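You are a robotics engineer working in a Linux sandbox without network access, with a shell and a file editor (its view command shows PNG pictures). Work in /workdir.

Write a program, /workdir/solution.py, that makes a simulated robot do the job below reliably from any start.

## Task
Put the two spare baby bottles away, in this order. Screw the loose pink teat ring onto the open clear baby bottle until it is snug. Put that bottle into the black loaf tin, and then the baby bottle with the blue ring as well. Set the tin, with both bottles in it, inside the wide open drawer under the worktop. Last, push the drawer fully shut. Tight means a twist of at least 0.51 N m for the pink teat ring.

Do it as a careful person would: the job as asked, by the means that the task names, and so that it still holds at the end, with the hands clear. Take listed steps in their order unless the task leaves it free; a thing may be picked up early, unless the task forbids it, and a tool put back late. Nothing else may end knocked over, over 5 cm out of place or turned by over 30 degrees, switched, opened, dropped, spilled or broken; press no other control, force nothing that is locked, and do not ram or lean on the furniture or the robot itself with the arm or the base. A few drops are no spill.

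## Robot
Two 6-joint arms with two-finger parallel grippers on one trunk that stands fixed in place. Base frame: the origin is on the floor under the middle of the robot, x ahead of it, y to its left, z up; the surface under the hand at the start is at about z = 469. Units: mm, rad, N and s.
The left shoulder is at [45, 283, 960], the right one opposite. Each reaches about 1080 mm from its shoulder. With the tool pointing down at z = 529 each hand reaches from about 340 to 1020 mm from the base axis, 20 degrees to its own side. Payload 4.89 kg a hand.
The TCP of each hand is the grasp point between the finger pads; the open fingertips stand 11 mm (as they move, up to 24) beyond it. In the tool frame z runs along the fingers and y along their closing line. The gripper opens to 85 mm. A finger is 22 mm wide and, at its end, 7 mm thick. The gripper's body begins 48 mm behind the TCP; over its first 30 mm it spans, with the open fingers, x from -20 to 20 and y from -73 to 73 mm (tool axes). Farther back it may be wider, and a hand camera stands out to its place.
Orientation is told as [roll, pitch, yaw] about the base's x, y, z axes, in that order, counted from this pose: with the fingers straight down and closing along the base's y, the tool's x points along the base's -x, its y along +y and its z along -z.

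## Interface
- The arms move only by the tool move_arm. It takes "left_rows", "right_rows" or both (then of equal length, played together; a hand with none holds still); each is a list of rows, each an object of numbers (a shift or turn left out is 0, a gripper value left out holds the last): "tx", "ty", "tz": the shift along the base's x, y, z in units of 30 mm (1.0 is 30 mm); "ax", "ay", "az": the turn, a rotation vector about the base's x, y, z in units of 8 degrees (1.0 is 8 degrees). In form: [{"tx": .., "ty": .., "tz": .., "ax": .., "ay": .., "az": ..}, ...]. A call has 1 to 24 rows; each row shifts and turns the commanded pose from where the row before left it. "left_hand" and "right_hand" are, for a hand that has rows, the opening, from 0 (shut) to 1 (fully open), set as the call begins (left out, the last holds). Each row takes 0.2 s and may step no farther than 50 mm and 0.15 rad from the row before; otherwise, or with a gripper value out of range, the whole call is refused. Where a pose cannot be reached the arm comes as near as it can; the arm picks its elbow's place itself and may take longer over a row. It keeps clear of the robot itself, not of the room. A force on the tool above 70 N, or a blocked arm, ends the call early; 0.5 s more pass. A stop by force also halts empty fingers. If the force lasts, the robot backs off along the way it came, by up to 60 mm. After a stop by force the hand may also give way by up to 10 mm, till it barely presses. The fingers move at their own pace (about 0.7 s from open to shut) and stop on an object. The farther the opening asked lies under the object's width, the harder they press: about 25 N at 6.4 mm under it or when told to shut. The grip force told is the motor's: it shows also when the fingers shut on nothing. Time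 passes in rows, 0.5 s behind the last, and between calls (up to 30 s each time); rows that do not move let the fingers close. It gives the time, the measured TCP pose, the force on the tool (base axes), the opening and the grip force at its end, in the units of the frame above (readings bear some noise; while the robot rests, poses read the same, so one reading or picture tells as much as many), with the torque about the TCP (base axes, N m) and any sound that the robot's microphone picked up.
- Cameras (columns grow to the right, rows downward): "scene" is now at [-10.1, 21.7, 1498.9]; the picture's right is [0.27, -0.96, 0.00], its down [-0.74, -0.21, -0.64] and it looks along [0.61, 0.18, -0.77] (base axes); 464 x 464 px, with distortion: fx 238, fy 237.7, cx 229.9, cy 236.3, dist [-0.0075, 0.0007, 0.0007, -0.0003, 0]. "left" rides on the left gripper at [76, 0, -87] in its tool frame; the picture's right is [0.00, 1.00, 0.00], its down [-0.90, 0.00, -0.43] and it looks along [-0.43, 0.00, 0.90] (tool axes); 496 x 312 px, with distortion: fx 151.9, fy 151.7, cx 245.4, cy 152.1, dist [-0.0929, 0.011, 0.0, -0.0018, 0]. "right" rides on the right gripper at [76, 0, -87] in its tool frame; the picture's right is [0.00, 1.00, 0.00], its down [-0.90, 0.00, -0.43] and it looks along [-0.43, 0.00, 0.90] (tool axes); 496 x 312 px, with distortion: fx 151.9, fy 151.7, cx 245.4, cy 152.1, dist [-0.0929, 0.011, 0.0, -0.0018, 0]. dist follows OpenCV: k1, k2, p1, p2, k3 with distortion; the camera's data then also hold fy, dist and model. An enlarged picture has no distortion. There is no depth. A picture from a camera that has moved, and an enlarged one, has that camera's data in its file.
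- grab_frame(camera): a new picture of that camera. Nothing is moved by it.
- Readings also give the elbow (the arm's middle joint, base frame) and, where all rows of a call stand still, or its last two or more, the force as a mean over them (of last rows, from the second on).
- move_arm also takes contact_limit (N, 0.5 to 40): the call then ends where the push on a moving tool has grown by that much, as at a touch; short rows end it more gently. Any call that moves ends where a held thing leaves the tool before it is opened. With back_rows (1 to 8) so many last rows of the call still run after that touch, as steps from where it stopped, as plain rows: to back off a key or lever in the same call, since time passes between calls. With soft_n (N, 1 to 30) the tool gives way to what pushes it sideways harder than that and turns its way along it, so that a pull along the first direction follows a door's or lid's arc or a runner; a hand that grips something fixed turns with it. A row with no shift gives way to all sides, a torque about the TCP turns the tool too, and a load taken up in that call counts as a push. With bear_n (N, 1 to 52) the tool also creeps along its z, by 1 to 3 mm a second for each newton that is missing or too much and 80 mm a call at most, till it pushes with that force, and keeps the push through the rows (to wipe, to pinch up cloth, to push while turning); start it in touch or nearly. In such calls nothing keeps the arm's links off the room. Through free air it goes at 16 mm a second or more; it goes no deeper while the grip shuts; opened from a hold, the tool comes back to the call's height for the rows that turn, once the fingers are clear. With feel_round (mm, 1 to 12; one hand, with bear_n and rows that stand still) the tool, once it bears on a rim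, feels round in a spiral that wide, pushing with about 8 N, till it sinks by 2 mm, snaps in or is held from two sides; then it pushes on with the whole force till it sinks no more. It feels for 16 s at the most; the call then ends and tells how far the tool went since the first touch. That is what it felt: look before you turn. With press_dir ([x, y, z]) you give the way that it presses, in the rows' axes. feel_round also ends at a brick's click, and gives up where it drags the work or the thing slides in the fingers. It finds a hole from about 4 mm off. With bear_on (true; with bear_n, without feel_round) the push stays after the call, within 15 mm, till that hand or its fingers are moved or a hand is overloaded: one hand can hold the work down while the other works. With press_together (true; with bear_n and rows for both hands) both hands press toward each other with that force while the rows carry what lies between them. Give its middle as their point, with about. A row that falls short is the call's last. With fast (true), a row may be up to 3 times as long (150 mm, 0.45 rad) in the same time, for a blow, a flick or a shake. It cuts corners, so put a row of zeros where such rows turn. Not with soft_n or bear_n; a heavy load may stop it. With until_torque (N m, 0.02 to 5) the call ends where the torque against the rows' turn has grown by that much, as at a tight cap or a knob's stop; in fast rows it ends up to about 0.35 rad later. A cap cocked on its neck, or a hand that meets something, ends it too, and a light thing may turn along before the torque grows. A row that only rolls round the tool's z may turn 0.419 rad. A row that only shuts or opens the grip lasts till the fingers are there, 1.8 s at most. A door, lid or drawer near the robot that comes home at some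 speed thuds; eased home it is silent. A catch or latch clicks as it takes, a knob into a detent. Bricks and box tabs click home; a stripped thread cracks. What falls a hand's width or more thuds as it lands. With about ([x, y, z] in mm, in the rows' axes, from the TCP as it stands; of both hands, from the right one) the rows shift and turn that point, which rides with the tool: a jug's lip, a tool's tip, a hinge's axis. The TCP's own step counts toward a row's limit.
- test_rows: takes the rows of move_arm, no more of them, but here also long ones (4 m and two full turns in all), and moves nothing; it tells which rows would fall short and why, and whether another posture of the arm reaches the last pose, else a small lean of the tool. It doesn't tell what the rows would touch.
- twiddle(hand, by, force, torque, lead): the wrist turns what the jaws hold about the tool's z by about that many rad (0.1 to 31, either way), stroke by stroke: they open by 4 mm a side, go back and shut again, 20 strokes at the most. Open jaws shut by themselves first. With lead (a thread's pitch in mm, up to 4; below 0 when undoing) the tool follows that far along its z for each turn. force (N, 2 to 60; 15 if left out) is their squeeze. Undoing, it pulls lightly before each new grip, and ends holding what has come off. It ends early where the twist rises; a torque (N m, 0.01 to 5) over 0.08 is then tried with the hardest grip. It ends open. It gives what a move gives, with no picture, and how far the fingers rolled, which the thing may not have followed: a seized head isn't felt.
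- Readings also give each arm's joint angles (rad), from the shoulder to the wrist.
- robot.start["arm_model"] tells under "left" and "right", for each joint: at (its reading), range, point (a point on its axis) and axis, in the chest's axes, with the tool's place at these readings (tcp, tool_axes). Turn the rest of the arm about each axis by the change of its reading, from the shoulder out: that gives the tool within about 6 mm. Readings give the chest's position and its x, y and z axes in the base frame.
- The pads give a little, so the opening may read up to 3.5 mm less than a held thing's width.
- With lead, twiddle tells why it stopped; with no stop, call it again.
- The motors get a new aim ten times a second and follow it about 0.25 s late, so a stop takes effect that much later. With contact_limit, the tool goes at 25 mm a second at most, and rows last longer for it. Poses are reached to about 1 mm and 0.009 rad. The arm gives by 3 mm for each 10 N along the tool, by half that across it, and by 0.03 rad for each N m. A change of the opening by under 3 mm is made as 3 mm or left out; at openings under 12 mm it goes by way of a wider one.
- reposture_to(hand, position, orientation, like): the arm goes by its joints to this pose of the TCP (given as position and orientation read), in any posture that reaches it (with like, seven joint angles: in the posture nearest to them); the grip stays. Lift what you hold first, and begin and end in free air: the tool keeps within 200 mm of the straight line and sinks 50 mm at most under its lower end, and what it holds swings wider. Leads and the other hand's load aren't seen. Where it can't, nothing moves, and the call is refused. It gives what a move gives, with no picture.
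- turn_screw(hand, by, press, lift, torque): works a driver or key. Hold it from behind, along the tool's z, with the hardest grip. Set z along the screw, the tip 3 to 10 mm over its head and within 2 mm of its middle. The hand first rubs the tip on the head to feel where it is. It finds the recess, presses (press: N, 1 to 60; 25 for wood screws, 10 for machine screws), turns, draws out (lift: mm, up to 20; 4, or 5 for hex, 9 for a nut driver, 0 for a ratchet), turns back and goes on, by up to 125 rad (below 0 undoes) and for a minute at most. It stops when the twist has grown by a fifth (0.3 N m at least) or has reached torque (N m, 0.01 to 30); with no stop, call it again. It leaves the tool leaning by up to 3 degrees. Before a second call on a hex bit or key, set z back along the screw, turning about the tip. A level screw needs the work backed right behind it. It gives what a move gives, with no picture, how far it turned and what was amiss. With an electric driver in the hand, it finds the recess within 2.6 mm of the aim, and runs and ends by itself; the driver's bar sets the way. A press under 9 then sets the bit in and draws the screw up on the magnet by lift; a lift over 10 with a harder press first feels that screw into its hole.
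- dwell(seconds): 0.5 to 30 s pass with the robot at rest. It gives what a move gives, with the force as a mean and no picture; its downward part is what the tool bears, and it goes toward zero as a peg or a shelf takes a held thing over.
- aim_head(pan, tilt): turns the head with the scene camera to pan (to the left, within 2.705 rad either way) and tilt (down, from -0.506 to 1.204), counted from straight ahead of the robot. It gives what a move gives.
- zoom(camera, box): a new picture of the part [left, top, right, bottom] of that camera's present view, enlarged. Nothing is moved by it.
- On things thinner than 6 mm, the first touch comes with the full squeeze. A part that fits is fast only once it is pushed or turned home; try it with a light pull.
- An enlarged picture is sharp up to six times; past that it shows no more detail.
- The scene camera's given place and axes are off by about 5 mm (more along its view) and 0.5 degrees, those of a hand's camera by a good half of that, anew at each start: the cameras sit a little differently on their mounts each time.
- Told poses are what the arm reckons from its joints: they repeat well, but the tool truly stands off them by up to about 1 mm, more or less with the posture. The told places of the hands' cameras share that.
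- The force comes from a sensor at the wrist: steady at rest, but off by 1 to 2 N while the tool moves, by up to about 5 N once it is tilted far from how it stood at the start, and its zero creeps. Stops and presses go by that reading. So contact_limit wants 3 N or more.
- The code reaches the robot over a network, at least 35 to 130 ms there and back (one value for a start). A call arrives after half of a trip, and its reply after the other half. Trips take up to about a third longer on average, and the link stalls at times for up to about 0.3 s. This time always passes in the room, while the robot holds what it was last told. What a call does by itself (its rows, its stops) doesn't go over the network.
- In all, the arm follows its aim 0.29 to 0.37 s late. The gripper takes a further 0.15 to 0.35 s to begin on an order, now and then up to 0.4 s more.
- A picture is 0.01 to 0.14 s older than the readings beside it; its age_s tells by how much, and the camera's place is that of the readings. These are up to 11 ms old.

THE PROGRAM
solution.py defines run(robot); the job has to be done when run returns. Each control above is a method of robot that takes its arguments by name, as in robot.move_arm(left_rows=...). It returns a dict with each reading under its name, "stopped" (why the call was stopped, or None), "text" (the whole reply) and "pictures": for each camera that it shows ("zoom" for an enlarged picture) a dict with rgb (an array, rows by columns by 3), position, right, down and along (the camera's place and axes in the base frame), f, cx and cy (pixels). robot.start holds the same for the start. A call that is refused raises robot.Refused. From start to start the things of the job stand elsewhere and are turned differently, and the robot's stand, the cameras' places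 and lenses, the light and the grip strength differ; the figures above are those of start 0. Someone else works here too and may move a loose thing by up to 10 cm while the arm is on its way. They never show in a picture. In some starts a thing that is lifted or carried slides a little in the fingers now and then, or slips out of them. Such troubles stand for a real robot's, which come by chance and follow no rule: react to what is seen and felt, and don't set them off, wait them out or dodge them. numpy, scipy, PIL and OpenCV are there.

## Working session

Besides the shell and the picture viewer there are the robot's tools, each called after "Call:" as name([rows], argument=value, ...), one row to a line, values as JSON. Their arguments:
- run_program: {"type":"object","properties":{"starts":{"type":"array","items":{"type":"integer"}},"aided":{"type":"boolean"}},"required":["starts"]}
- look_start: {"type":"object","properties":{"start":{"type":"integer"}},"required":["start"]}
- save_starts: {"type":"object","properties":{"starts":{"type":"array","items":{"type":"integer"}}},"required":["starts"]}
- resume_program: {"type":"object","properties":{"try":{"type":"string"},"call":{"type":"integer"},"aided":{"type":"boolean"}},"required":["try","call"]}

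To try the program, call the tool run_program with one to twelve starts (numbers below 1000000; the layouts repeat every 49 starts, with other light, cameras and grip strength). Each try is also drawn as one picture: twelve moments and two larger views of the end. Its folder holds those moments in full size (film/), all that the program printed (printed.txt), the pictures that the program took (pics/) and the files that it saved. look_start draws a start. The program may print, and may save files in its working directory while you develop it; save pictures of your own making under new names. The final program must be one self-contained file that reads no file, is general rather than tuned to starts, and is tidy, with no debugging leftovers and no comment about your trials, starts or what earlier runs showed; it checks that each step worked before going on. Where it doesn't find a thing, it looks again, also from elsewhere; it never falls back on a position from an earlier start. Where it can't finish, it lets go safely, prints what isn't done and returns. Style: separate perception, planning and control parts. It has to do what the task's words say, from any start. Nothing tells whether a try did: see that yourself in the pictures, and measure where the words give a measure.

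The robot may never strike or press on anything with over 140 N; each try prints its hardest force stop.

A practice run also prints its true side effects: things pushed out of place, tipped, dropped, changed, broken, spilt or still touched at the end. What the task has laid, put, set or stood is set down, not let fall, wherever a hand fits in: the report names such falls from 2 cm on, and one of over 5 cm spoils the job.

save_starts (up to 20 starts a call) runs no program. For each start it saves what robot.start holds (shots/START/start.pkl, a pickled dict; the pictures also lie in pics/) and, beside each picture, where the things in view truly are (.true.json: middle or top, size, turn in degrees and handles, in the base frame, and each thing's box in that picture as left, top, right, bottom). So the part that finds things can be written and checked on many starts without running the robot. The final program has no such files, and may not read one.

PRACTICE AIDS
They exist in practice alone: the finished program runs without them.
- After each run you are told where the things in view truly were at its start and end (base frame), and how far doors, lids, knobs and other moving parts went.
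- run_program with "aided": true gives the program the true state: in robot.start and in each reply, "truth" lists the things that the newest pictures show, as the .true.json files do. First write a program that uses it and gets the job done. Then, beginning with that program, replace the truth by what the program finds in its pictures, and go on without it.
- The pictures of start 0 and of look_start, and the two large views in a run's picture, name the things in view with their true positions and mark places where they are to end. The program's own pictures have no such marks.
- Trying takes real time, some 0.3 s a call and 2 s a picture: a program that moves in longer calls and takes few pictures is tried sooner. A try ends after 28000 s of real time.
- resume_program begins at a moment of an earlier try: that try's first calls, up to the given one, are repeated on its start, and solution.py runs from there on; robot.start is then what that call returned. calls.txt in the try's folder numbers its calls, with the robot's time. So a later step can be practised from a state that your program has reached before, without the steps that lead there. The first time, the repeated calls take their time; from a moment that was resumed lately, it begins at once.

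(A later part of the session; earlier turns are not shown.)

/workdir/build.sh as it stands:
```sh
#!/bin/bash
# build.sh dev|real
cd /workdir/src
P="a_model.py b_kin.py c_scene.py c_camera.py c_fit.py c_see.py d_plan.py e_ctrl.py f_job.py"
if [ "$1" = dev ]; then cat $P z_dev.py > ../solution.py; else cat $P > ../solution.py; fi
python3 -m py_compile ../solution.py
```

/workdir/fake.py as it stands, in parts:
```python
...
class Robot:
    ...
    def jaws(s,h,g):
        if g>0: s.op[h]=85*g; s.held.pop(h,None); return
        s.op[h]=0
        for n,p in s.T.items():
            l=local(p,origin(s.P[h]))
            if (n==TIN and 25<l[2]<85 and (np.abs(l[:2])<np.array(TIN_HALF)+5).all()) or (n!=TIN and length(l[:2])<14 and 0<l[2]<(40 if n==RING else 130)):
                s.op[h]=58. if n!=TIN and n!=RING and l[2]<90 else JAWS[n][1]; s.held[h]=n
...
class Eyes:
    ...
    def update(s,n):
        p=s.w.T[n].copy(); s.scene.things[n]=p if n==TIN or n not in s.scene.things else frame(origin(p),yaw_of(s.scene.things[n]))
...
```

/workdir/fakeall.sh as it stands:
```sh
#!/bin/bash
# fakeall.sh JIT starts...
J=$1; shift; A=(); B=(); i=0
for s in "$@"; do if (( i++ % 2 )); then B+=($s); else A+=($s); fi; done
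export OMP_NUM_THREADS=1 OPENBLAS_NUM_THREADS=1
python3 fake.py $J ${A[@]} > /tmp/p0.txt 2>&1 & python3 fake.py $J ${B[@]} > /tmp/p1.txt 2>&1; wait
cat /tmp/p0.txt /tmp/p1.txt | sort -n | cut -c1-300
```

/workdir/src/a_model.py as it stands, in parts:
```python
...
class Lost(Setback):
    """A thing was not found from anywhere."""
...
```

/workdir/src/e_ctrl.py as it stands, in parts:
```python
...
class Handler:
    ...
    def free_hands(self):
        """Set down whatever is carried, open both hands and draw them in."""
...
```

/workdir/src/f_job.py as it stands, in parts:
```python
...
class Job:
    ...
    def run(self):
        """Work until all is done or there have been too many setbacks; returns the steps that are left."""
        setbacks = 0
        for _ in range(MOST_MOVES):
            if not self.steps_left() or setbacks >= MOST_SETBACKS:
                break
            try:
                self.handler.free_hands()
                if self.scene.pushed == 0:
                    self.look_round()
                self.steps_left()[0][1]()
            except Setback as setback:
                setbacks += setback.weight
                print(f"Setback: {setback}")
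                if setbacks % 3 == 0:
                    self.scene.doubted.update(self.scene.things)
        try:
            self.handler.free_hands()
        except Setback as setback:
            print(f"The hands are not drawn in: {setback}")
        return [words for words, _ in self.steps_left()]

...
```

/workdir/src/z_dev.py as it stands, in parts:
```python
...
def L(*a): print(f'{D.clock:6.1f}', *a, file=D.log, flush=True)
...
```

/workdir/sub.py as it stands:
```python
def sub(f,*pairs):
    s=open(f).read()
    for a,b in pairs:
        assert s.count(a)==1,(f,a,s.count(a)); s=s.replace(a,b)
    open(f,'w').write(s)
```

```bash
cd /workdir && sed -i 's/np.array(TIN_HALF)+5/np.array(TIN_HALF)+12/' fake.py && (MM=14 HM=hm71.pkl timeout 500 ./fakeall.sh 0 36 22) ; cat src/z_dev.py; cat src/c_camera.py
```

```text
22 17s T370 c141 Ll Lr ob:rp35r35 ob:rp25r35 pr:lp90r14 lt:lp39r10 pb:lp45r35 bb:rp30r35 lt:lp77r20 | Done
36 30s T444 c176 Ll Lr ob:rp35r31 ob:rp25r35 pr:lp90r14 bb:lp45r35 pb:lp75r35 lt:lp46r9 pb:rp30r35 bb:rp45r35 lt:lp77r20 | Done


import pickle, time, traceback
TRUE = {OPEN: 'pink baby bottle', PINK: 'pink baby bottle', BLUE: 'chilled milk bottle', TIN: 'loaf tin', RING: 'pink teat ring'}
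class D: T = {}; n = 0; clock = 0; scene = None; tag = 'first'; fresh = (); log = open('log.txt', 'w')
def L(*a): print(f'{D.clock:6.1f}', *a, file=D.log, flush=True)
def _true(name):
    t = D.T.get(TRUE[name])
    return None if t is None else frame(np.r_[t['centre'][:2], t['foot_top_z'][0]], math.radians(t['yaw']) if name == TIN else 0.0)
def _err(name, pose):
    t = _true(name)
    if t is None: return 'at ' + str(local(D.scene.room, origin(pose)).round().astype(int))
    d = origin(pose) - origin(t); tilt = D.T[TRUE[name]]['tilt']
    return (f"err {length(d[:2]):.1f} dz {d[2]:.0f}" + (f" yaw {math.degrees(wrap(2 * (yaw_of(pose) - yaw_of(t))) / 2):.1f}" if name == TIN else '')
            + (f' TILT {tilt}' if tilt > 2 else '') + (' BIG' if length(d[:2]) > 10 else '') + ('' if TRUE[name] in D.fresh else ' (stale)'))
def _wrap(cls, name):
    def deco(f):
        old = getattr(cls, name); setattr(cls, name, lambda self, *a, **k: f(old, self, *a, **k))
    return deco
@_wrap(Body, 'call')
def _(old, self, control, **a):
    r = old(self, control, **a); D.clock = r.get('clock', D.clock)
    if 'pictures' in r and r['pictures']: D.fresh = [t['name'] for t in r.get('truth', [])]
    for t in r.get('truth', []): D.T[t['name']] = t
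    known = ('clock', 'left_', 'right_', 'chest', 'head pan', 'left joints', 'right joints')
    extra = [l[:130] for l in r['text'].split('\n') if not l.startswith(known)]
    if control in ('move_arm', 'twiddle') and extra:
        h = a.get('hand') or ('left' if 'left_rows' in a else 'right')
        L(control, h, r[h + '_position'], r[h + '_wrist_force'], r[h + '_opening'], r[h + '_finger_force'], extra)
    return r
@_wrap(Cameras, '_picture')
def _(old, self, camera, data):
    p = old(self, camera, data); D.n += 1
    pickle.dump(dict(pic=dict(p.__dict__), mounts=dict(self.mounts), truth=dict(D.T), fresh=D.fresh, tool=None if camera == 'scene' else self.body.pose(camera),
                     things=dict(D.scene.things) if D.scene else {}, room=D.scene.room if D.scene else None), open(f'p{D.n:03d}_{D.tag}.pkl', 'wb'))
    return p
@_wrap(Eyes, '__init__')
def _(old, self, body):
    for t in body.robot.start.get('truth', []): D.T[t['name']] = t
    old(self, body)
    L('room', origin(self.scene.room).round(1), round(math.degrees(yaw_of(self.scene.room)), 2), D.T.get('wide middle drawer inside', {}).get('top'), {c: origin(m).round(1).tolist() for c, m in self.cameras.mounts.items()})
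@_wrap(Eyes, 'overview')
def _(old, self, *a): D.tag = 'survey'; D.scene = self.scene; return old(self, *a)
@_wrap(Eyes, 'watch')
def _(old, self): D.tag = 'watch'; old(self)
@_wrap(Eyes, 'sight')
def _(old, self, name, hand): D.tag = 'sight_' + name.replace(' ', ''); return old(self, name, hand)
_locate = locate
def locate(*a):
    D.match = _locate(*a); D.matches = getattr(D, 'matches', [])[-7:] + [(a[0], D.match)]; return D.match
@_wrap(Eyes, 'search')
def _(old, self, names, pictures, *a):
    D.matches = []; t = time.time(); old(self, names, pictures, *a)
    L(f'search {len(pictures)} pics {time.time() - t:.0f}s:', '; '.join(f"{n} q{m.quality:.2f} s{m.seen:.1f} {_err(n, m.pose)}" for n, m in D.matches if m.seen > 0 and (m.pose[2, 3] > 900 or m.quality > .2)))
@_wrap(Eyes, 'notice_moves')
def _(old, self, picture):
    was = dict(self.scene.things); old(self, picture)
    for n, p in self.scene.things.items():
        if length(origin(p) - origin(was[n])) > 1: L('MOVED', f'p{D.n}', picture.camera, n, (origin(p) - origin(was[n])).round(), _err(n, p))
@_wrap(Eyes, 'glimpse')
def _(old, self, name, hand):
    if not D.tag.startswith('inspect') or getattr(D, 'done', 0): D.tag = 'glimpse_' + name.replace(' ', '')
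    old(self, name, hand)
@_wrap(Eyes, 'inspect')
def _(old, self, name, hand):
    D.done = 0; D.tag = 'inspect_' + name.replace(' ', ''); was = self.scene.things[name]
    try: old(self, name, hand)
    finally: D.done = 1; L('inspect', f'p{D.n}', hand, name, f"q{D.match.quality:.2f} s{D.match.seen:.2f} shift {length(origin(D.match.pose) - origin(was)):.1f}", _err(name, D.match.pose))
_pinpoint = pinpoint
def pinpoint(name, pictures, foot):
    f, q = _pinpoint(name, pictures, foot); L('pinpoint', name, f'q{q:.2f} shift {length(f - foot):.1f}', f.round(1), _err(name, frame(f))); return f, q
_ring = ring_in_hand
def ring_in_hand(picture, foot):
    f, s = _ring(picture, foot); L('ring in hand', (f - foot).round(1), f'slid {s:.1f}', _err(RING, frame(f))); return f, s
_map = map_clutter
def map_clutter(close, distant, scene):
    c = _map(close, distant, scene); pickle.dump((c.heights, scene.room, dict(scene.things)), open(f'clutter{D.n:03d}.pkl', 'wb')); return c
@_wrap(Handler, 'take')
def _(old, self, hand, name, grip, *a):
    L('take', hand, name, f'p{math.degrees(math.asin(min(1, -grip[2, 2]))):.0f} slack {self.planner.slack}'); old(self, hand, name, grip, *a)
    L('took', f"{self.body.opening(hand)} mm {self.body.reading[hand + '_finger_force']:.0f} N")
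_si = Setback.__init__
def _si2(self, *a): _si(self, *a); L('SETBACK', *a)
Setback.__init__ = _si2
_run = run
def run(robot):
    t = time.process_time()
    try: _run(robot)
    finally: print(f'clock {D.clock:.0f} cpu {time.process_time() - t:.0f} pics {D.n}')
class Picture:
    """One picture with its camera's pose (x right, y down, z along the view) and lens."""

    def __init__(self, camera, data, mount, blockers):
        self.camera, self.rgb, self.blockers = camera, np.asarray(data["rgb"]), blockers
        self.told = from_axes(np.array(data["position"]), unit(np.array(data["right"])), unit(np.array(data["along"])))
        self.pose = self.told @ mount
        self.focal = np.array([data["f"], data.get("fy", data["f"])], float)
        self.centre = np.array([data["cx"], data["cy"]], float)
        self.dist = np.zeros(5) if data.get("dist") is None else np.array(data["dist"], float)
        self.size = np.array(self.rgb.shape[1::-1])
        self._tones = {}

    def project(self, points):
        """Pixels (column, row) of points; NaN for points that are not before the lens."""
        seen = local(self.pose, points)
        with np.errstate(invalid="ignore", divide="ignore"):
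            flat = seen[..., :2] / seen[..., 2:]
        squared = dot(flat, flat)
        flat = np.where(((seen[..., 2] > 5) & (squared < 9))[..., None], flat, np.nan)
        if self.dist.any():
            k1, k2, p1, p2, _ = self.dist
            x, y = flat[..., 0], flat[..., 1]
            flat = (flat * (1 + k1 * squared + k2 * squared ** 2)[..., None]
                    + np.stack([2 * p1 * x * y + p2 * (squared + 2 * x * x), p1 * (squared + 2 * y * y) + 2 * p2 * x * y], -1))
        return self.centre + self.focal * flat

    def rays(self, pixels):
        """Unit directions of the lines of sight through pixels."""
        lens = np.array([[self.focal[0], 0, self.centre[0]], [0, self.focal[1], self.centre[1]], [0, 0, 1]])
        flat = cv2.undistortPointsIter(np.reshape(pixels, (-1, 1, 2)).astype(float), lens, self.dist, None, None,
                                       (cv2.TERM_CRITERIA_COUNT, 20, 0)).reshape(np.shape(pixels))
        return unit(vec(flat[..., 0], flat[..., 1], 1.0)) @ self.pose[:3, :3].T

    def scale_at(self, point):
        """Pixels to a millimetre at a point."""
        return self.focal[0] / max(local(self.pose, point)[2], 30.0)

    def tone(self, weights, blur):
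        """A weighted sum of the colours' logarithms; its differences do not depend on light or colour cast."""
        key = (weights, round(blur, 1))
        if key not in self._tones:
            smooth = cv2.GaussianBlur(self.rgb.astype(np.float32), (0, 0), key[1])
            self._tones[key] = np.log(smooth + 10.0) @ np.float32(weights)
        return self._tones[key]

    def depths(self, spheres):
        """For every fourth pixel, how far the view is free of the spheres."""
        rays = self.rays(np.stack(np.meshgrid(*(np.arange(0, n + 4, 4) for n in self.size)), -1))
        toward, radii = spheres[:, :3] - origin(self.pose), spheres[:, 3] * 1.2
        ahead = rays @ toward.T
        hit = (dot(toward, toward) - ahead ** 2 < radii ** 2) & (ahead > 0) & (length(toward) > radii + 12)
        return np.where(hit, ahead, np.inf).min(-1, initial=np.inf)

    def free_depths(self):
        return self.depths(self.blockers)

    def hidden_by(self, spheres):
        """The same picture with other spheres standing in the way."""
        twin = copy.copy(self)
        twin.blockers, twin.free_depths = spheres, self.depths(spheres)
        return twin

    def shows(self, points, pixels):
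        """Which of the points, given with their pixels, lie in the picture and are not hidden."""
        inside = ((pixels > 1) & (pixels < self.size - 2)).all(-1)
        cell = np.where(inside[..., None], pixels / 4 + 0.5, 0).astype(int)
        return inside & (self.free_depths[cell[..., 1], cell[..., 0]] > length(points - origin(self.pose)))


class Cameras:
    """Takes pictures, and keeps what has been learnt of how the cameras sit on their mounts."""

    def __init__(self, body):
        self.body = body
        self.mounts = {camera: np.eye(4) for camera in ("scene",) + HANDS}
        self.first = [self._picture(camera, data) for camera, data in body.robot.start["pictures"].items()]
        self.plain = {picture.camera: picture for picture in self.first}
        self.in_tool = {hand: np.linalg.inv(body.pose(hand)) @ self.plain[hand].told for hand in HANDS}

    def _picture(self, camera, data):
        return Picture(camera, data, self.mounts[camera], np.vstack([self.body.spheres(hand) for hand in HANDS]))

    def remount(self, camera, mount):
        self.mounts[camera] = mount
        for picture in self.first:
            picture.pose = picture.told @ self.mounts[picture.camera]

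    def whole(self, camera):
        self.plain[camera] = self._picture(camera, self.body.call("grab_frame", camera=camera)["pictures"][camera])
        return self.plain[camera]

    def aim_head(self, target):
        """Turn the head toward a point and take a whole picture."""
        sight = target - origin(self.plain["scene"].pose)
        tilt = math.atan2(-sight[2], length(sight[:2]))
        self.body.call("aim_head", pan=math.atan2(sight[1], sight[0]), tilt=float(np.clip(tilt, -0.5, 1.2)))
        return self.whole("scene")

    def close_up(self, camera, points):
        """An enlarged picture of the part of a camera's view that holds the points, or None."""
        view = copy.copy(self.plain[camera])
        if camera in HANDS:
            view.told = self.body.pose(camera) @ self.in_tool[camera]
        view.pose = view.told @ self.mounts[camera]
        pixels = view.project(points)
        pixels = np.clip(pixels[np.isfinite(pixels[:, 0])], 0, view.size)
        if len(pixels) == 0 or np.ptp(pixels, axis=0).min() < 3:
            return None
        half = view.size / 2 * np.clip((np.ptp(pixels, axis=0) / view.size).max(), 1 / 6, 0.8)
        middle = np.clip((pixels.min(0) + pixels.max(0)) / 2, half, view.size - 1 - half)
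        reply = self.body.call("zoom", camera=camera, box=[int(edge) for edge in np.r_[middle - half, middle + half]])
        return self._picture(camera, reply["pictures"]["zoom"])
```

```bash
cd /workdir && python3 - <<'E'
from sub import sub
sub('src/f_job.py',
('''            except Setback as setback:
                setbacks += setback.weight
                print(f"Setback: {setback}")
                if setbacks % 3 == 0:
                    self.scene.doubted.update(self.scene.things)
        try:
            self.handler.free_hands()
        except Setback as setback:
            print(f"The hands are not drawn in: {setback}")
''','''            except Exception as trouble:
                setbacks += getattr(trouble, "weight", Lost.weight)
                print(f"Setback: {trouble}")
                if setbacks % 3 == 0:
                    self.scene.doubted.update(self.scene.things)
        try:
            self.handler.free_hands()
        except Exception as trouble:
            print(f"The hands are not drawn in: {trouble}")
'''))
sub('src/z_dev.py',('_run = run\n','''_print = print
def print(*a, **k):
    import sys
    if sys.exc_info()[0] and not issubclass(sys.exc_info()[0], Setback): L('EXCEPTION', traceback.format_exc())
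    _print(*a, **k)
_run = run
'''))
E
time (timeout 570 ./fakeall.sh 0 $(seq 0 48|grep -vwE "22|36"))
```

```text
0 13s T370 c134 Ll Lr ob:lp35r28 ob:rp25r35 pr:lp90r35 pb:lp75r35 bb:rp60r35 lt:rp77r20 | Done
1 31s T369 c135 Ll Lr ob:lp35r35 ob:rp25r35 pr:lp90r35 pb:rp60r35 bb:rp30r29 lt:rp77r20 | Done
2 22s T404 c151 Ll Lr ob:lp35r35 ob:rp25r34 pr:lp90r35 lt:rp77r35 pb:rp45r35 bb:rp75r35 lt:rp77r20 | Done
3 16s T372 c134 Ll Lr ob:rp25r35 pr:lp90r35 lt:rp77r35 pb:rp45r35 bb:rp60r35 lt:rp77r20 | Done
4 12s T370 c135 Ll Lr ob:rp25r35 pr:lp90r35 lt:rp65r33 pb:rp45r35 bb:rp60r35 lt:rp77r20 | Done
5 19s T332 c126 Ll Lr ob:rp45r35 ob:lp25r35 pr:rp90r35 pb:rp45r35 bb:rp75r35 lt:rp77r20 | Done
6 29s T398 c148 Ll Lr ob:rp35r35 ob:rp25r35 pr:lp90r35 lt:rp65r35 pb:rp45r35 bb:rp60r35 lt:rp77r20 | Done
7 12s T373 c134 Ll Lr ob:rp25r35 pr:lp90r30 lt:rp47r35 pb:rp45r35 bb:rp60r35 lt:rp77r20 | Done
8 23s T393 c148 Ll Lr ob:lp35r35 ob:rp25r35 pr:lp90r35 lt:rp77r35 pb:rp60r35 bb:rp60r35 lt:rp77r20 | Done
9 11s T340 c119 Ll Lr ob:rp25r35 pr:lp90r35 pb:rp60r35 bb:rp45r35 lt:rp77r20 | Done
10 18s T401 c149 Ll Lr ob:lp35r35 ob:rp25r35 pr:lp90r35 lt:rp77r35 pb:rp45r35 bb:rp60r35 lt:rp77r20 | Done
11 14s T368 c134 Ll Lr ob:lp35r19 ob:rp25r35 pr:lp90r35 pb:rp60r35 bb:rp75r35 lt:rp77r20 | Done
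12 15s T367 c133 Ll Lr ob:rp45r35 ob:rp25r35 pr:lp90r35 pb:rp60r35 bb:rp75r35 lt:rp77r20 | Done
13 31s T400 c149 Ll Lr ob:rp35r35 ob:rp25r35 pr:lp90r35 lt:rp65r35 pb:rp45r35 bb:rp60r35 lt:rp77r20 | Done
14 23s T365 c134 Ll Lr ob:lp35r35 ob:rp25r35 pr:lp90r35 pb:rp75r35 bb:rp60r35 lt:rp77r20 | Done
15 13s T374 c135 Ll Lr ob:rp45r34 ob:rp25r35 pr:lp90r35 pb:rp60r35 bb:rp30r26 lt:rp77r20 | Done
16 21s T404 c151 Ll Lr ob:lp35r35 ob:rp25r34 pr:lp90r35 lt:rp77r35 pb:rp45r35 bb:rp75r35 lt:rp77r19 | Done
17 37s T367 c145 Ll Lr ob:rp55r25 ob:lp25r34 pr:rp90r31 lt:rp65r33 pb:rp45r35 bb:rp60r35 lt:rp77r20 | Done
18 19s T343 c129 Ll Lr ob:rp35r32 ob:lp25r34 pr:rp90r35 pb:rp90r35 bb:rp45r35 lt:rp77r20 | Done
19 29s T394 c147 Ll Lr ob:lp35r35 ob:rp25r35 pr:lp90r35 lt:rp65r35 pb:rp45r35 bb:rp60r35 lt:rp77r20 | Done
20 24s T397 c147 Ll Lr ob:lp35r35 ob:rp25r35 pr:lp90r35 lt:rp70r35 pb:rp45r35 bb:rp60r35 lt:rp77r20 | Done
21 17s T399 c147 Ll Lr ob:lp35r10 ob:rp25r35 pr:lp90r35 lt:rp77r35 pb:rp45r35 bb:rp60r35 lt:rp77r20 | Done
23 22s T341 c131 Ll Lr ob:rp45r35 ob:lp25r35 pr:rp90r35 pb:rp45r35 bb:rp60r35 lt:rp77r20 | Done
24 17s T371 c135 Ll Lr ob:lp35r35 ob:rp25r35 pr:lp90r33 pb:rp60r35 bb:rp90r35 lt:rp77r20 | Done
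25 30s T391 c147 Ll Lr ob:rp35r35 ob:rp25r35 pr:lp90r35 lt:rp77r35 pb:rp45r35 bb:rp60r35 lt:rp77r20 | Done
26 21s T400 c150 Ll Lr ob:lp35r29 ob:rp25r35 pr:lp90r35 lt:rp77r35 pb:rp45r35 bb:rp60r35 lt:rp77r20 | Done
27 16s T371 c134 Ll Lr ob:lp35r35 ob:rp25r35 pr:lp90r35 pb:rp75r34 bb:rp45r34 lt:rp77r20 | Done
28 29s T401 c150 Ll Lr ob:rp35r35 ob:rp25r34 pr:lp90r35 lt:rp65r35 pb:rp45r35 bb:rp60r35 lt:rp77r20 | Done
29 13s T364 c134 Ll Lr ob:rp25r35 pr:lp90r35 lt:rp47r35 pb:rp60r35 bb:rp45r35 lt:rp77r20 | Done
30 14s T371 c134 Ll Lr ob:lp45r35 ob:rp25r34 pr:lp90r35 pb:rp60r35 bb:rp30r35 lt:rp77r20 | Done
31 22s T390 c147 Ll Lr ob:lp35r35 ob:rp25r35 pr:lp90r35 lt:rp77r35 pb:rp60r35 bb:rp60r35 lt:rp77r20 | Done
32 33s T332 c130 Ll Lr ob:rp45r35 ob:lp25r34 pr:rp90r31 pb:rp60r35 bb:rp75r35 lt:rp77r20 | Done
33 27s T371 c136 Ll Lr ob:rp35r35 ob:rp25r35 pr:lp90r35 pb:rp75r35 bb:rp60r35 lt:rp77r18 | Done
34 28s T402 c150 Ll Lr ob:rp35r35 ob:rp25r34 pr:lp90r35 lt:rp46r35 pb:rp45r35 bb:rp60r35 lt:rp77r20 | Done
35 31s T398 c150 Ll Lr ob:lp35r35 ob:rp25r34 pr:lp90r35 lt:rp77r35 pb:lp45r35 bb:rp60r35 lt:lp77r20 | Done
37 15s T402 c148 Ll Lr ob:lp35r10 ob:rp25r14 pr:lp90r35 lt:rp77r35 pb:rp60r35 bb:rp60r35 lt:rp77r20 | Done
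38 30s T400 c150 Ll Lr ob:rp35r35 ob:rp25r34 pr:lp90r35 lt:lp70r34 pb:lp45r35 bb:rp60r35 lt:lp77r20 | Done
39 30s T399 c150 Ll Lr ob:lp35r35 ob:rp25r35 pr:lp90r35 lt:rp77r35 pb:rp45r35 bb:rp60r35 lt:rp77r20 | Done
40 32s T364 c142 Ll Lr ob:lp35r35 ob:lp25r34 pr:rp90r35 lt:rp65r35 pb:rp45r35 bb:rp45r35 lt:rp77r20 | Done
41 30s T403 c150 Ll Lr ob:rp35r35 ob:rp25r34 pr:lp90r35 lt:lp65r33 pb:lp60r35 bb:rp60r35 lt:rp77r20 | Done
42 12s T338 c119 Ll Lr ob:rp25r35 pr:lp90r35 pb:lp60r35 bb:rp45r35 lt:lp77r20 | Done
43 29s T397 c148 Ll Lr ob:rp35r35 ob:rp25r35 pr:lp90r35 lt:lp65r29 pb:rp45r35 bb:rp75r35 lt:rp77r20 | Done
44 21s T396 c149 Ll Lr ob:rp55r31 ob:rp25r35 pr:lp90r35 lt:rp77r35 pb:rp60r35 bb:rp60r35 lt:rp77r20 | Done
45 12s T379 c138 Ll Lr ob:lp35r35 ob:rp25r23 pr:lp90r16 pb:rp30r15 bb:rp60r35 lt:rp77r20 | Done
46 17s T404 c148 Ll Lr ob:lp45r14 ob:rp25r35 pr:lp90r35 lt:rp77r35 pb:rp60r35 bb:rp30r35 lt:rp77r20 | Done
47 13s T365 c132 Ll Lr ob:lp35r33 ob:rp25r35 pr:lp90r35 pb:rp75r34 bb:rp75r35 lt:rp77r20 | Done
48 12s T337 c118 Ll Lr ob:rp25r35 pr:lp90r35 pb:rp60r35 bb:rp30r35 lt:lp77r20 | Done
real	8m26.433s
user	16m21.887s
sys	0m10.267s
```

```bash
cd /workdir && ./build.sh dev && wc -c solution.py && ls runs | tail -20
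```

```text
117425 solution.py
016_start72
016_start81
016_start84
016_start89
016_start94
017_start100
018_start100
019_start101
019_start102
019_start103
019_start115
019_start116
019_start119
019_start121
019_start130
019_start138
019_start99
020_start119
021_start119
022_start138
```

```bash
cd /workdir && grep -c "def run" solution.py
```

```text
3
```

Call:
run_program(starts=[120,134,168,187,150,153,164,184,192,181])

```text
start 120: the program ran to its end; ended at 482 s after 229 calls; force stops 0; side effects: none; picture: runs/023_start120/film.png
truly, at the start (base frame, mm): pink baby bottle middle [833.0, 239.0, 966.0], turned 68.0 degrees; chilled milk bottle middle [1064.0, -149.0, 966.0], turned 52.0 degrees; loaf tin middle [1019.0, 330.0, 945.0], turned 100.0 degrees; wide middle drawer inside top [502.0, 49.0, 469.0], turned -45.0 degrees; wide middle drawer middle [455.0, 2.0, 519.0], slid to 420.0 (shut 0.0, open 420.0); pink teat ring middle [622.0, 255.0, 935.0], turned -45.0 degrees; banana middle [758.0, 451.0, 1087.0]; wire fruit stand middle [739.0, 477.0, 1106.0], turned -45.0 degrees; banana middle [786.0, 416.0, 956.0]; orange stacking cup middle [463.0, 682.0, 1000.0], turned -45.0 degrees; orange stacking cup middle [463.0, 682.0, 978.0], turned -45.0 degrees; orange stacking cup middle [463.0, 682.0, 957.0], turned -45.0 degrees
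truly, at the end (base frame, mm): pink baby bottle middle [754.0, 370.0, 529.0], turned 99.0 degrees; chilled milk bottle middle [754.0, 246.0, 529.0], turned 56.0 degrees; loaf tin middle [758.0, 306.0, 504.0], turned 90.0 degrees; wide middle drawer middle [752.0, 299.0, 519.0], slid to -0.0 (shut 0.0, open 420.0); orange stacking cup middle [463.0, 682.0, 1000.0], turned -45.0 degrees; orange stacking cup middle [463.0, 682.0, 978.0], turned -45.0 degrees; orange stacking cup middle [463.0, 682.0, 957.0], turned -45.0 degrees; wire fruit stand middle [739.0, 477.0, 1106.0], turned -45.0 degrees; banana middle [758.0, 451.0, 1087.0]; pink bottle teat middle [404.0, 769.0, 1004.0], turned -45.0 degrees; steriliser lid middle [379.0, 818.0, 1084.0], turned to -0.0 degrees (shut 0.0, open 88.0); steriliser start button middle [307.0, 726.0, 954.0], slid to -0.0 (shut 0.0, open 3.0); glass worktop saver middle [424.0, 764.0, 914.0], turned -45.0 degrees; pink dummy middle [424.0, 849.0, 997.0], turned -45.0 degrees; steam steriliser middle [383.0, 821.0, 970.0], turned -45.0 degrees; banana middle [786.0, 416.0, 956.0]
truly, parts that move: wide middle drawer slides from 0 (shut) to 420 (open) mm: 420 at the start, -0 to 420 on the way, -0 at the end; steriliser lid turns from 0 (shut) to 88 (open) degrees: -0 at the start, -0 to -0 on the way, -0 at the end; steriliser start button slides from 0 (shut) to 3 (open) mm: -0 at the start, -0 to -0 on the way, -0 at the end; wide top drawer slides from 0 (shut) to 420 (open) mm: 0 at the start, 0 to 0 on the way, 0 at the end
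Done.
clock 482 cpu 62 pics 76

start 134: the program ran to its end; ended at 514 s after 255 calls; force stops 0; side effects: none; picture: runs/023_start134/film.png
truly, at the start (base frame, mm): pink baby bottle middle [876.0, 243.0, 966.0], turned 93.0 degrees; chilled milk bottle middle [945.0, 159.0, 966.0], turned 171.0 degrees; loaf tin middle [1073.0, 276.0, 945.0], turned 129.0 degrees; wide middle drawer inside top [502.0, 49.0, 469.0], turned -45.0 degrees; wide middle drawer middle [455.0, 2.0, 519.0], slid to 420.0 (shut 0.0, open 420.0); wire fruit stand middle [739.0, 477.0, 1106.0], turned -45.0 degrees; banana middle [758.0, 451.0, 1087.0]; pink teat ring middle [622.0, 255.0, 935.0], turned -45.0 degrees; orange stacking cup middle [463.0, 682.0, 1000.0], turned -45.0 degrees; banana middle [786.0, 416.0, 956.0]; orange stacking cup middle [463.0, 682.0, 978.0], turned -45.0 degrees; orange stacking cup middle [463.0, 682.0, 957.0], turned -45.0 degrees
truly, at the end (base frame, mm): pink baby bottle middle [828.0, 294.0, 529.0], turned 104.0 degrees; chilled milk bottle middle [720.0, 361.0, 529.0], turned 179.0 degrees; loaf tin middle [775.0, 326.0, 504.0], turned 150.0 degrees; wide middle drawer middle [752.0, 299.0, 519.0], slid to -0.0 (shut 0.0, open 420.0); wire fruit stand middle [739.0, 477.0, 1106.0], turned -45.0 degrees; orange stacking cup middle [463.0, 682.0, 1000.0], turned -45.0 degrees; banana middle [758.0, 451.0, 1087.0]; orange stacking cup middle [463.0, 682.0, 978.0], turned -45.0 degrees; orange stacking cup middle [463.0, 682.0, 957.0], turned -45.0 degrees; pink bottle teat middle [404.0, 769.0, 1004.0], turned -45.0 degrees; steriliser start button middle [307.0, 726.0, 954.0], slid to -0.0 (shut 0.0, open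 3.0); steriliser lid middle [379.0, 818.0, 1084.0], turned to -0.0 degrees (shut 0.0, open 88.0); banana middle [786.0, 416.0, 956.0]; glass worktop saver middle [424.0, 764.0, 914.0], turned -45.0 degrees
truly, parts that move: wide middle drawer slides from 0 (shut) to 420 (open) mm: 420 at the start, -0 to 420 on the way, -0 at the end; wide top drawer slides from 0 (shut) to 420 (open) mm: 0 at the start, 0 to 0 on the way, 0 at the end; steriliser start button slides from 0 (shut) to 3 (open) mm: -0 at the start, -0 to -0 on the way, -0 at the end; steriliser lid turns from 0 (shut) to 88 (open) degrees: -0 at the start, -0 to -0 on the way, -0 at the end
Done.
clock 514 cpu 65 pics 85

start 168: the program ran to its end; ended at 723 s after 370 calls; force stops 0; side effects: none; picture: runs/023_start168/film.png
truly, at the start (base frame, mm): pink baby bottle middle [1038.0, 75.0, 966.0], turned 78.0 degrees; loaf tin top [1032.0, -116.0, 914.0], turned -158.0 degrees; chilled milk bottle middle [827.0, -313.0, 966.0], turned 113.0 degrees; loaf tin middle [1032.0, -116.0, 945.0], turned -158.0 degrees; wide middle drawer inside top [590.0, 130.0, 469.0], turned -90.0 degrees; wide middle drawer middle [523.0, 130.0, 519.0], slid to 420.0 (shut 0.0, open 420.0); blue teat ring middle [827.0, -313.0, 1037.0], turned 113.0 degrees
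truly, at the end (base frame, mm): pink baby bottle middle [1016.0, 124.0, 529.0], turned 104.0 degrees; chilled milk bottle middle [891.0, 125.0, 529.0], turned 151.0 degrees; loaf tin middle [955.0, 127.0, 504.0], turned -180.0 degrees; wide middle drawer middle [943.0, 130.0, 519.0], slid to -0.0 (shut 0.0, open 420.0)
truly, parts that move: wide middle drawer slides from 0 (shut) to 420 (open) mm: 420 at the start, -0 to 420 on the way, -0 at the end; wide top drawer slides from 0 (shut) to 420 (open) mm: 0 at the start, 0 to 0 on the way, 0 at the end
Setback: the open bottle is not where it was
Setback: the pink ring slipped out of the fingers
Setback: the ring has slid in the fingers
Done.
clock 723 cpu 89 pics 118

start 187: the program ran to its end; ended at 525 s after 241 calls; force stops 0; side effects: none; picture: runs/023_start187/film.png
truly, at the start (base frame, mm): pink baby bottle middle [712.0, -365.0, 966.0], turned 63.0 degrees; loaf tin top [817.0, -561.0, 914.0], turned 179.0 degrees; chilled milk bottle middle [637.0, -737.0, 966.0], turned 48.0 degrees; loaf tin middle [817.0, -561.0, 945.0], turned 179.0 degrees; wide middle drawer inside top [544.0, -7.0, 469.0], turned -135.0 degrees; wide middle drawer middle [497.0, 40.0, 519.0], slid to 420.0 (shut 0.0, open 420.0); blue teat ring middle [637.0, -737.0, 1037.0], turned 48.0 degrees
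truly, at the end (base frame, mm): pink baby bottle middle [868.0, -251.0, 529.0], turned 57.0 degrees; chilled milk bottle middle [743.0, -281.0, 529.0], turned 48.0 degrees; loaf tin middle [803.0, -269.0, 504.0], turned -165.0 degrees; wide middle drawer middle [794.0, -257.0, 519.0], slid to -0.0 (shut 0.0, open 420.0); cereal bowl middle [769.0, -627.0, 1436.0], turned -158.0 degrees; cereal bowl middle [769.0, -627.0, 1461.0], turned -114.0 degrees
truly, parts that move: wide middle drawer slides from 0 (shut) to 420 (open) mm: 420 at the start, -0 to 420 on the way, -0 at the end; wide top drawer slides from 0 (shut) to 420 (open) mm: 0 at the start, 0 to 0 on the way, 0 at the end
Setback: the loaf tin is not where it was
Done.
clock 525 cpu 78 pics 81

start 150: the program ran to its end; ended at 440 s after 211 calls; force stops 0; side effects: none; picture: runs/023_start150/film.png
truly, at the start (base frame, mm): pink baby bottle middle [774.0, 170.0, 966.0], turned -162.0 degrees; loaf tin top [980.0, -90.0, 914.0], turned 12.0 degrees; chilled milk bottle middle [883.0, -300.0, 966.0], turned -66.0 degrees; loaf tin middle [980.0, -90.0, 945.0], turned 12.0 degrees; wide middle drawer inside top [540.0, 230.0, 469.0], turned -90.0 degrees; wide middle drawer middle [473.0, 230.0, 519.0], slid to 420.0 (shut 0.0, open 420.0); pink teat ring middle [770.0, 290.0, 935.0], turned -90.0 degrees
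truly, at the end (base frame, mm): pink baby bottle middle [968.0, 227.0, 529.0], turned -142.0 degrees; chilled milk bottle middle [841.0, 228.0, 529.0], turned -32.0 degrees; loaf tin middle [906.0, 230.0, 504.0], turned 0.0 degrees; wide middle drawer middle [893.0, 230.0, 519.0], slid to -0.0 (shut 0.0, open 420.0)
truly, parts that move: wide middle drawer slides from 0 (shut) to 420 (open) mm: 420 at the start, -0 to 420 on the way, -0 at the end; wide top drawer slides from 0 (shut) to 420 (open) mm: 0 at the start, 0 to 0 on the way, 0 at the end
Done.
clock 440 cpu 54 pics 67

start 153: the program ran to its end; ended at 539 s after 239 calls; force stops 0; side effects: none; picture: runs/023_start153/film.png
truly, at the start (base frame, mm): pink baby bottle middle [860.0, 59.0, 966.0], turned 4.0 degrees; chilled milk bottle middle [868.0, -392.0, 966.0], turned 68.0 degrees; loaf tin middle [1035.0, -20.0, 945.0], turned 53.0 degrees; wide middle drawer inside top [590.0, 180.0, 469.0], turned -90.0 degrees; wide middle drawer middle [523.0, 180.0, 519.0], slid to 420.0 (shut 0.0, open 420.0)
truly, at the end (base frame, mm): pink baby bottle middle [1015.0, 137.0, 529.0], turned -62.0 degrees; chilled milk bottle middle [892.0, 104.0, 529.0], turned 1.0 degrees; loaf tin middle [955.0, 118.0, 504.0], turned 15.0 degrees; wide middle drawer middle [943.0, 180.0, 519.0], slid to -0.0 (shut 0.0, open 420.0)
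truly, parts that move: wide middle drawer slides from 0 (shut) to 420 (open) mm: 420 at the start, -0 to 420 on the way, -0 at the end; steriliser start button slides from 0 (shut) to 3 (open) mm: -0 at the start, -0 to -0 on the way, -0 at the end; steriliser lid turns from 0 (shut) to 88 (open) degrees: -0 at the start, -0 to -0 on the way, -0 at the end; wide top drawer slides from 0 (shut) to 420 (open) mm: 0 at the start, 0 to 0 on the way, 0 at the end
Done.
clock 539 cpu 83 pics 78

start 164: the program ran to its end; ended at 482 s after 229 calls; force stops 0; side effects: none; picture: runs/023_start164/film.png
truly, at the start (base frame, mm): pink baby bottle middle [848.0, -797.0, 966.0], turned 172.0 degrees; loaf tin top [727.0, -868.0, 914.0], turned 133.0 degrees; chilled milk bottle middle [442.0, -658.0, 966.0], turned 104.0 degrees; loaf tin middle [727.0, -868.0, 945.0], turned 133.0 degrees; wide middle drawer inside top [474.0, -290.0, 469.0], turned -135.0 degrees; wide middle drawer middle [426.0, -242.0, 519.0], slid to 420.0 (shut 0.0, open 420.0); blue teat ring middle [442.0, -658.0, 1037.0], turned 104.0 degrees; pink teat ring middle [679.0, -410.0, 935.0], turned -135.0 degrees
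truly, at the end (base frame, mm): pink baby bottle middle [737.0, -647.0, 529.0], turned 122.0 degrees; chilled milk bottle middle [828.0, -557.0, 529.0], turned 59.0 degrees; loaf tin middle [783.0, -605.0, 504.0], turned 45.0 degrees; wide middle drawer middle [724.0, -539.0, 519.0], slid to -0.0 (shut 0.0, open 420.0); banana middle [875.0, -546.0, 1087.0]; banana middle [840.0, -573.0, 956.0]; wire fruit stand middle [902.0, -527.0, 1106.0], turned -135.0 degrees
truly, parts that move: wide middle drawer slides from 0 (shut) to 420 (open) mm: 420 at the start, -0 to 420 on the way, -0 at the end; wide top drawer slides from 0 (shut) to 420 (open) mm: 0 at the start, 0 to 0 on the way, 0 at the end
Done.
clock 482 cpu 78 pics 76

start 184: the program ran to its end; ended at 497 s after 233 calls; force stops 0; side effects: none; picture: runs/023_start184/film.png
truly, at the start (base frame, mm): pink baby bottle middle [1035.0, 128.0, 966.0], turned 21.0 degrees; loaf tin top [886.0, -41.0, 914.0], turned 6.0 degrees; chilled milk bottle middle [1012.0, -369.0, 966.0], turned 104.0 degrees; loaf tin middle [886.0, -41.0, 945.0], turned 6.0 degrees; wide middle drawer inside top [640.0, 180.0, 469.0], turned -90.0 degrees; wide middle drawer middle [573.0, 180.0, 519.0], slid to 420.0 (shut 0.0, open 420.0); pink teat ring middle [870.0, 240.0, 935.0], turned -90.0 degrees
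truly, at the end (base frame, mm): pink baby bottle middle [945.0, 175.0, 529.0], turned 73.0 degrees; chilled milk bottle middle [1069.0, 174.0, 529.0], turned 172.0 degrees; loaf tin middle [1006.0, 177.0, 504.0], turned 0.0 degrees; wide middle drawer middle [993.0, 180.0, 519.0], slid to -0.0 (shut 0.0, open 420.0)
truly, parts that move: wide middle drawer slides from 0 (shut) to 420 (open) mm: 420 at the start, -0 to 420 on the way, -0 at the end; wide top drawer slides from 0 (shut) to 420 (open) mm: 0 at the start, 0 to 0 on the way, 0 at the end
Done.
clock 497 cpu 53 pics 76

start 192: the program ran to its end; ended at 478 s after 224 calls; force stops 0; side effects: none; picture: runs/023_start192/film.png
truly, at the start (base frame, mm): pink baby bottle middle [1011.0, 24.0, 966.0], turned -173.0 degrees; loaf tin top [987.0, -303.0, 914.0], turned 140.0 degrees; chilled milk bottle middle [971.0, -523.0, 966.0], turned -45.0 degrees; loaf tin middle [987.0, -303.0, 945.0], turned 140.0 degrees; wide middle drawer inside top [640.0, 130.0, 469.0], turned -90.0 degrees; wide middle drawer middle [573.0, 130.0, 519.0], slid to 420.0 (shut 0.0, open 420.0)
truly, at the end (base frame, mm): pink baby bottle middle [1061.0, 113.0, 529.0], turned -135.0 degrees; chilled milk bottle middle [940.0, 118.0, 529.0], turned -5.0 degrees; loaf tin middle [998.0, 123.0, 504.0], turned 180.0 degrees; wide middle drawer middle [993.0, 130.0, 519.0], slid to -0.0 (shut 0.0, open 420.0)
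truly, parts that move: wide middle drawer slides from 0 (shut) to 420 (open) mm: 420 at the start, -0 to 420 on the way, -0 at the end; wide top drawer slides from 0 (shut) to 420 (open) mm: 0 at the start, 0 to 0 on the way, 0 at the end; steriliser start button slides from 0 (shut) to 3 (open) mm: -0 at the start, -0 to -0 on the way, -0 at the end; baby top drawer slides from 0 (shut) to 420 (open) mm: 0 at the start, 0 to 0 on the way, 0 at the end
Setback: the open bottle is not where it was
Done.
clock 478 cpu 51 pics 72

start 181: the program ran to its end; ended at 542 s after 246 calls; force stops 0; side effects: none; picture: runs/023_start181/film.png
truly, at the start (base frame, mm): pink baby bottle middle [868.0, 124.0, 966.0], turned 92.0 degrees; chilled milk bottle middle [870.0, -388.0, 966.0], turned 107.0 degrees; loaf tin middle [1063.0, -147.0, 945.0], turned 98.0 degrees; wide middle drawer inside top [540.0, 180.0, 469.0], turned -90.0 degrees; wide middle drawer middle [473.0, 180.0, 519.0], slid to 420.0 (shut 0.0, open 420.0); blue teat ring middle [870.0, -388.0, 1037.0], turned 107.0 degrees; pink teat ring middle [770.0, 240.0, 935.0], turned -90.0 degrees
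truly, at the end (base frame, mm): pink baby bottle middle [841.0, 175.0, 529.0], turned 157.0 degrees; chilled milk bottle middle [968.0, 177.0, 529.0], turned -171.0 degrees; loaf tin middle [904.0, 178.0, 504.0], turned 180.0 degrees; wide middle drawer middle [893.0, 180.0, 519.0], slid to -0.0 (shut 0.0, open 420.0)
truly, parts that move: wide middle drawer slides from 0 (shut) to 420 (open) mm: 420 at the start, -0 to 420 on the way, -0 at the end; wide top drawer slides from 0 (shut) to 420 (open) mm: 0 at the start, 0 to 0 on the way, 0 at the end
Setback: the open bottle is not where it was
Done.
clock 542 cpu 79 pics 81
```

```bash
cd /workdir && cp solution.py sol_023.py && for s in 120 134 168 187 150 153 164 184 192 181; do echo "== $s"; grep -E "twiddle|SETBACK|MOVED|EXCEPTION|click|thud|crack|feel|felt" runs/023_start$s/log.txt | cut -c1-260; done
```

```text
== 120
 215.2 twiddle left [806.6, 105.3, 1035.0] [-0.1, 0.1, -0.3] 65.5 0.3 ['fingers rolled: 4.555', 'strokes: 4', 'stopped: the twist at the wrist rose to the torque asked for']
 469.4 move_arm right [724.2, 19.3, 673.6] [-4.0, -3.6, -2.5] 0.0 21.8 ['heard: click', "stopped in row 10 (right hand): the force on the tool changed by as much as was asked; the commanded pose now lies on the row's li"]
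== 134
 206.5 twiddle left [782.3, 88.9, 1035.4] [0.3, -0.1, 0.0] 65.3 0.0 ['fingers rolled: 4.52', 'strokes: 4', 'stopped: the twist at the wrist rose to the torque asked for']
 501.6 move_arm right [722.7, 21.2, 674.5] [-2.8, -3.2, -0.4] 0.0 30.8 ['heard: click', "stopped in row 10 (right hand): the force on the tool changed by as much as was asked; the commanded pose now lies on the row's li"]
== 168
  49.0 SETBACK the open bottle is not where it was
  71.7 MOVED p19 left loaf tin [62. 43.  0.] at [ 506 -202  910]
  80.4 MOVED p20 scene loaf tin [-66. -43.   0.] at [ 440 -245  910]
 171.6 SETBACK stopped in row 5 (left hand): the held thing left the tool; the commanded pose is now the measured one
 171.6 SETBACK the pink ring slipped out of the fingers
 278.2 SETBACK the ring has slid in the fingers
 345.4 MOVED p65 right loaf tin [-39.  65.   0.] at [ 405 -180  910]
 397.9 MOVED p76 scene loaf tin [ 32. -65.   0.] at [ 438 -245  910]
 448.9 twiddle left [792.6, 72.8, 1035.5] [0.7, 0.1, -0.2] 64.8 0.0 ['fingers rolled: 4.381', 'strokes: 4', 'stopped: the twist at the wrist rose to the torque asked for']
 711.0 move_arm left [724.1, 127.9, 674.6] [0.5, -1.2, 1.6] 0.0 15.2 ['heard: click', "stopped in row 9 (left hand): the force on the tool changed by as much as was asked; the commanded pose now lies on the row's line"]
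== 187
 247.2 twiddle right [635.7, -319.6, 1035.6] [0.0, -0.3, -0.1] 65.1 0.0 ['fingers rolled: 4.206', 'strokes: 4', 'stopped: the twist at the wrist rose to the torque asked for']
 279.3 MOVED p41 right loaf tin [70. 38.  0.] at [ 605 -114  910]
 279.3 SETBACK the loaf tin is not where it was
 510.0 move_arm left [721.3, -21.1, 674.1] [-6.3, 12.5, 0.9] 0.0 31.4 ['heard: click']
== 150
 155.2 twiddle left [772.4, 170.1, 1035.1] [-0.4, -0.1, -0.4] 64.3 0.1 ['fingers rolled: 3.892', 'strokes: 4', 'stopped: the twist at the wrist rose to the torque asked for']
 427.0 move_arm right [674.3, 228.5, 674.8] [-3.8, 0.5, 2.1] 0.0 26.4 ['heard: click', "stopped in row 11 (right hand): the force on the tool changed by as much as was asked; the commanded pose now lies on the row's li"]
== 153
 141.4 MOVED p25 right loaf tin [-21.  41.   0.] at [ 426 -159  910]
 195.6 MOVED p36 scene loaf tin [ 15. -43.   0.] at [ 441 -202  910]
 249.8 twiddle left [820.6, 127.1, 1035.1] [0.2, -0.6, 0.1] 64.4 0.1 ['fingers rolled: 3.683', 'strokes: 4', 'stopped: the twist at the wrist rose to the torque asked for']
 527.0 move_arm left [724.0, 176.4, 674.2] [-0.9, 0.0, 0.1] 0.0 34.7 ['heard: click', "stopped in row 10 (left hand): the force on the tool changed by as much as was asked; the commanded pose now lies on the row's lin"]
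== 164
 204.5 twiddle right [794.4, -330.9, 1035.0] [-0.4, -0.4, 0.1] 65.0 0.0 ['fingers rolled: 4.555', 'strokes: 4', 'stopped: the twist at the wrist rose to the torque asked for']
 470.2 move_arm right [610.6, -344.4, 674.3] [-4.1, 0.5, -1.5] 0.0 35.6 ['heard: click', "stopped in row 9 (right hand): the force on the tool changed by as much as was asked; the commanded pose now lies on the row's lin"]
== 184
 213.0 twiddle left [833.7, 151.6, 1036.2] [-0.5, 0.3, 0.1] 64.4 0.1 ['fingers rolled: 4.451', 'strokes: 4', 'stopped: the twist at the wrist rose to the torque asked for']
 484.7 move_arm left [774.2, 176.6, 673.8] [1.8, 1.1, -1.0] 0.0 19.1 ['heard: click', "stopped in row 11 (left hand): the force on the tool changed by as much as was asked; the commanded pose now lies on the row's lin"]
== 192
  99.3 SETBACK the open bottle is not where it was
 235.8 twiddle left [833.1, 324.2, 1036.2] [-0.5, -0.1, -0.1] 65.3 0.1 ['fingers rolled: 4.381', 'strokes: 4', 'stopped: the twist at the wrist rose to the torque asked for']
 465.6 move_arm left [773.9, 124.3, 673.9] [-3.7, 0.0, -1.4] 0.0 28.0 ['heard: click', "stopped in row 8 (left hand): the force on the tool changed by as much as was asked; the commanded pose now lies on the row's line"]
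== 181
  62.1 MOVED p14 right open bottle [99. 23.  0.] at [428 -28 910]
  62.1 SETBACK the open bottle is not where it was
 243.5 twiddle left [795.5, 106.6, 1035.3] [0.5, 0.2, -0.3] 64.7 0.1 ['fingers rolled: 4.241', 'strokes: 4', 'stopped: the twist at the wrist rose to the torque asked for']
 528.5 move_arm right [674.3, 177.3, 674.2] [-3.4, 0.6, 0.6] 0.0 32.2 ['heard: click', "stopped in row 10 (right hand): the force on the tool changed by as much as was asked; the commanded pose now lies on the row's li"]
```

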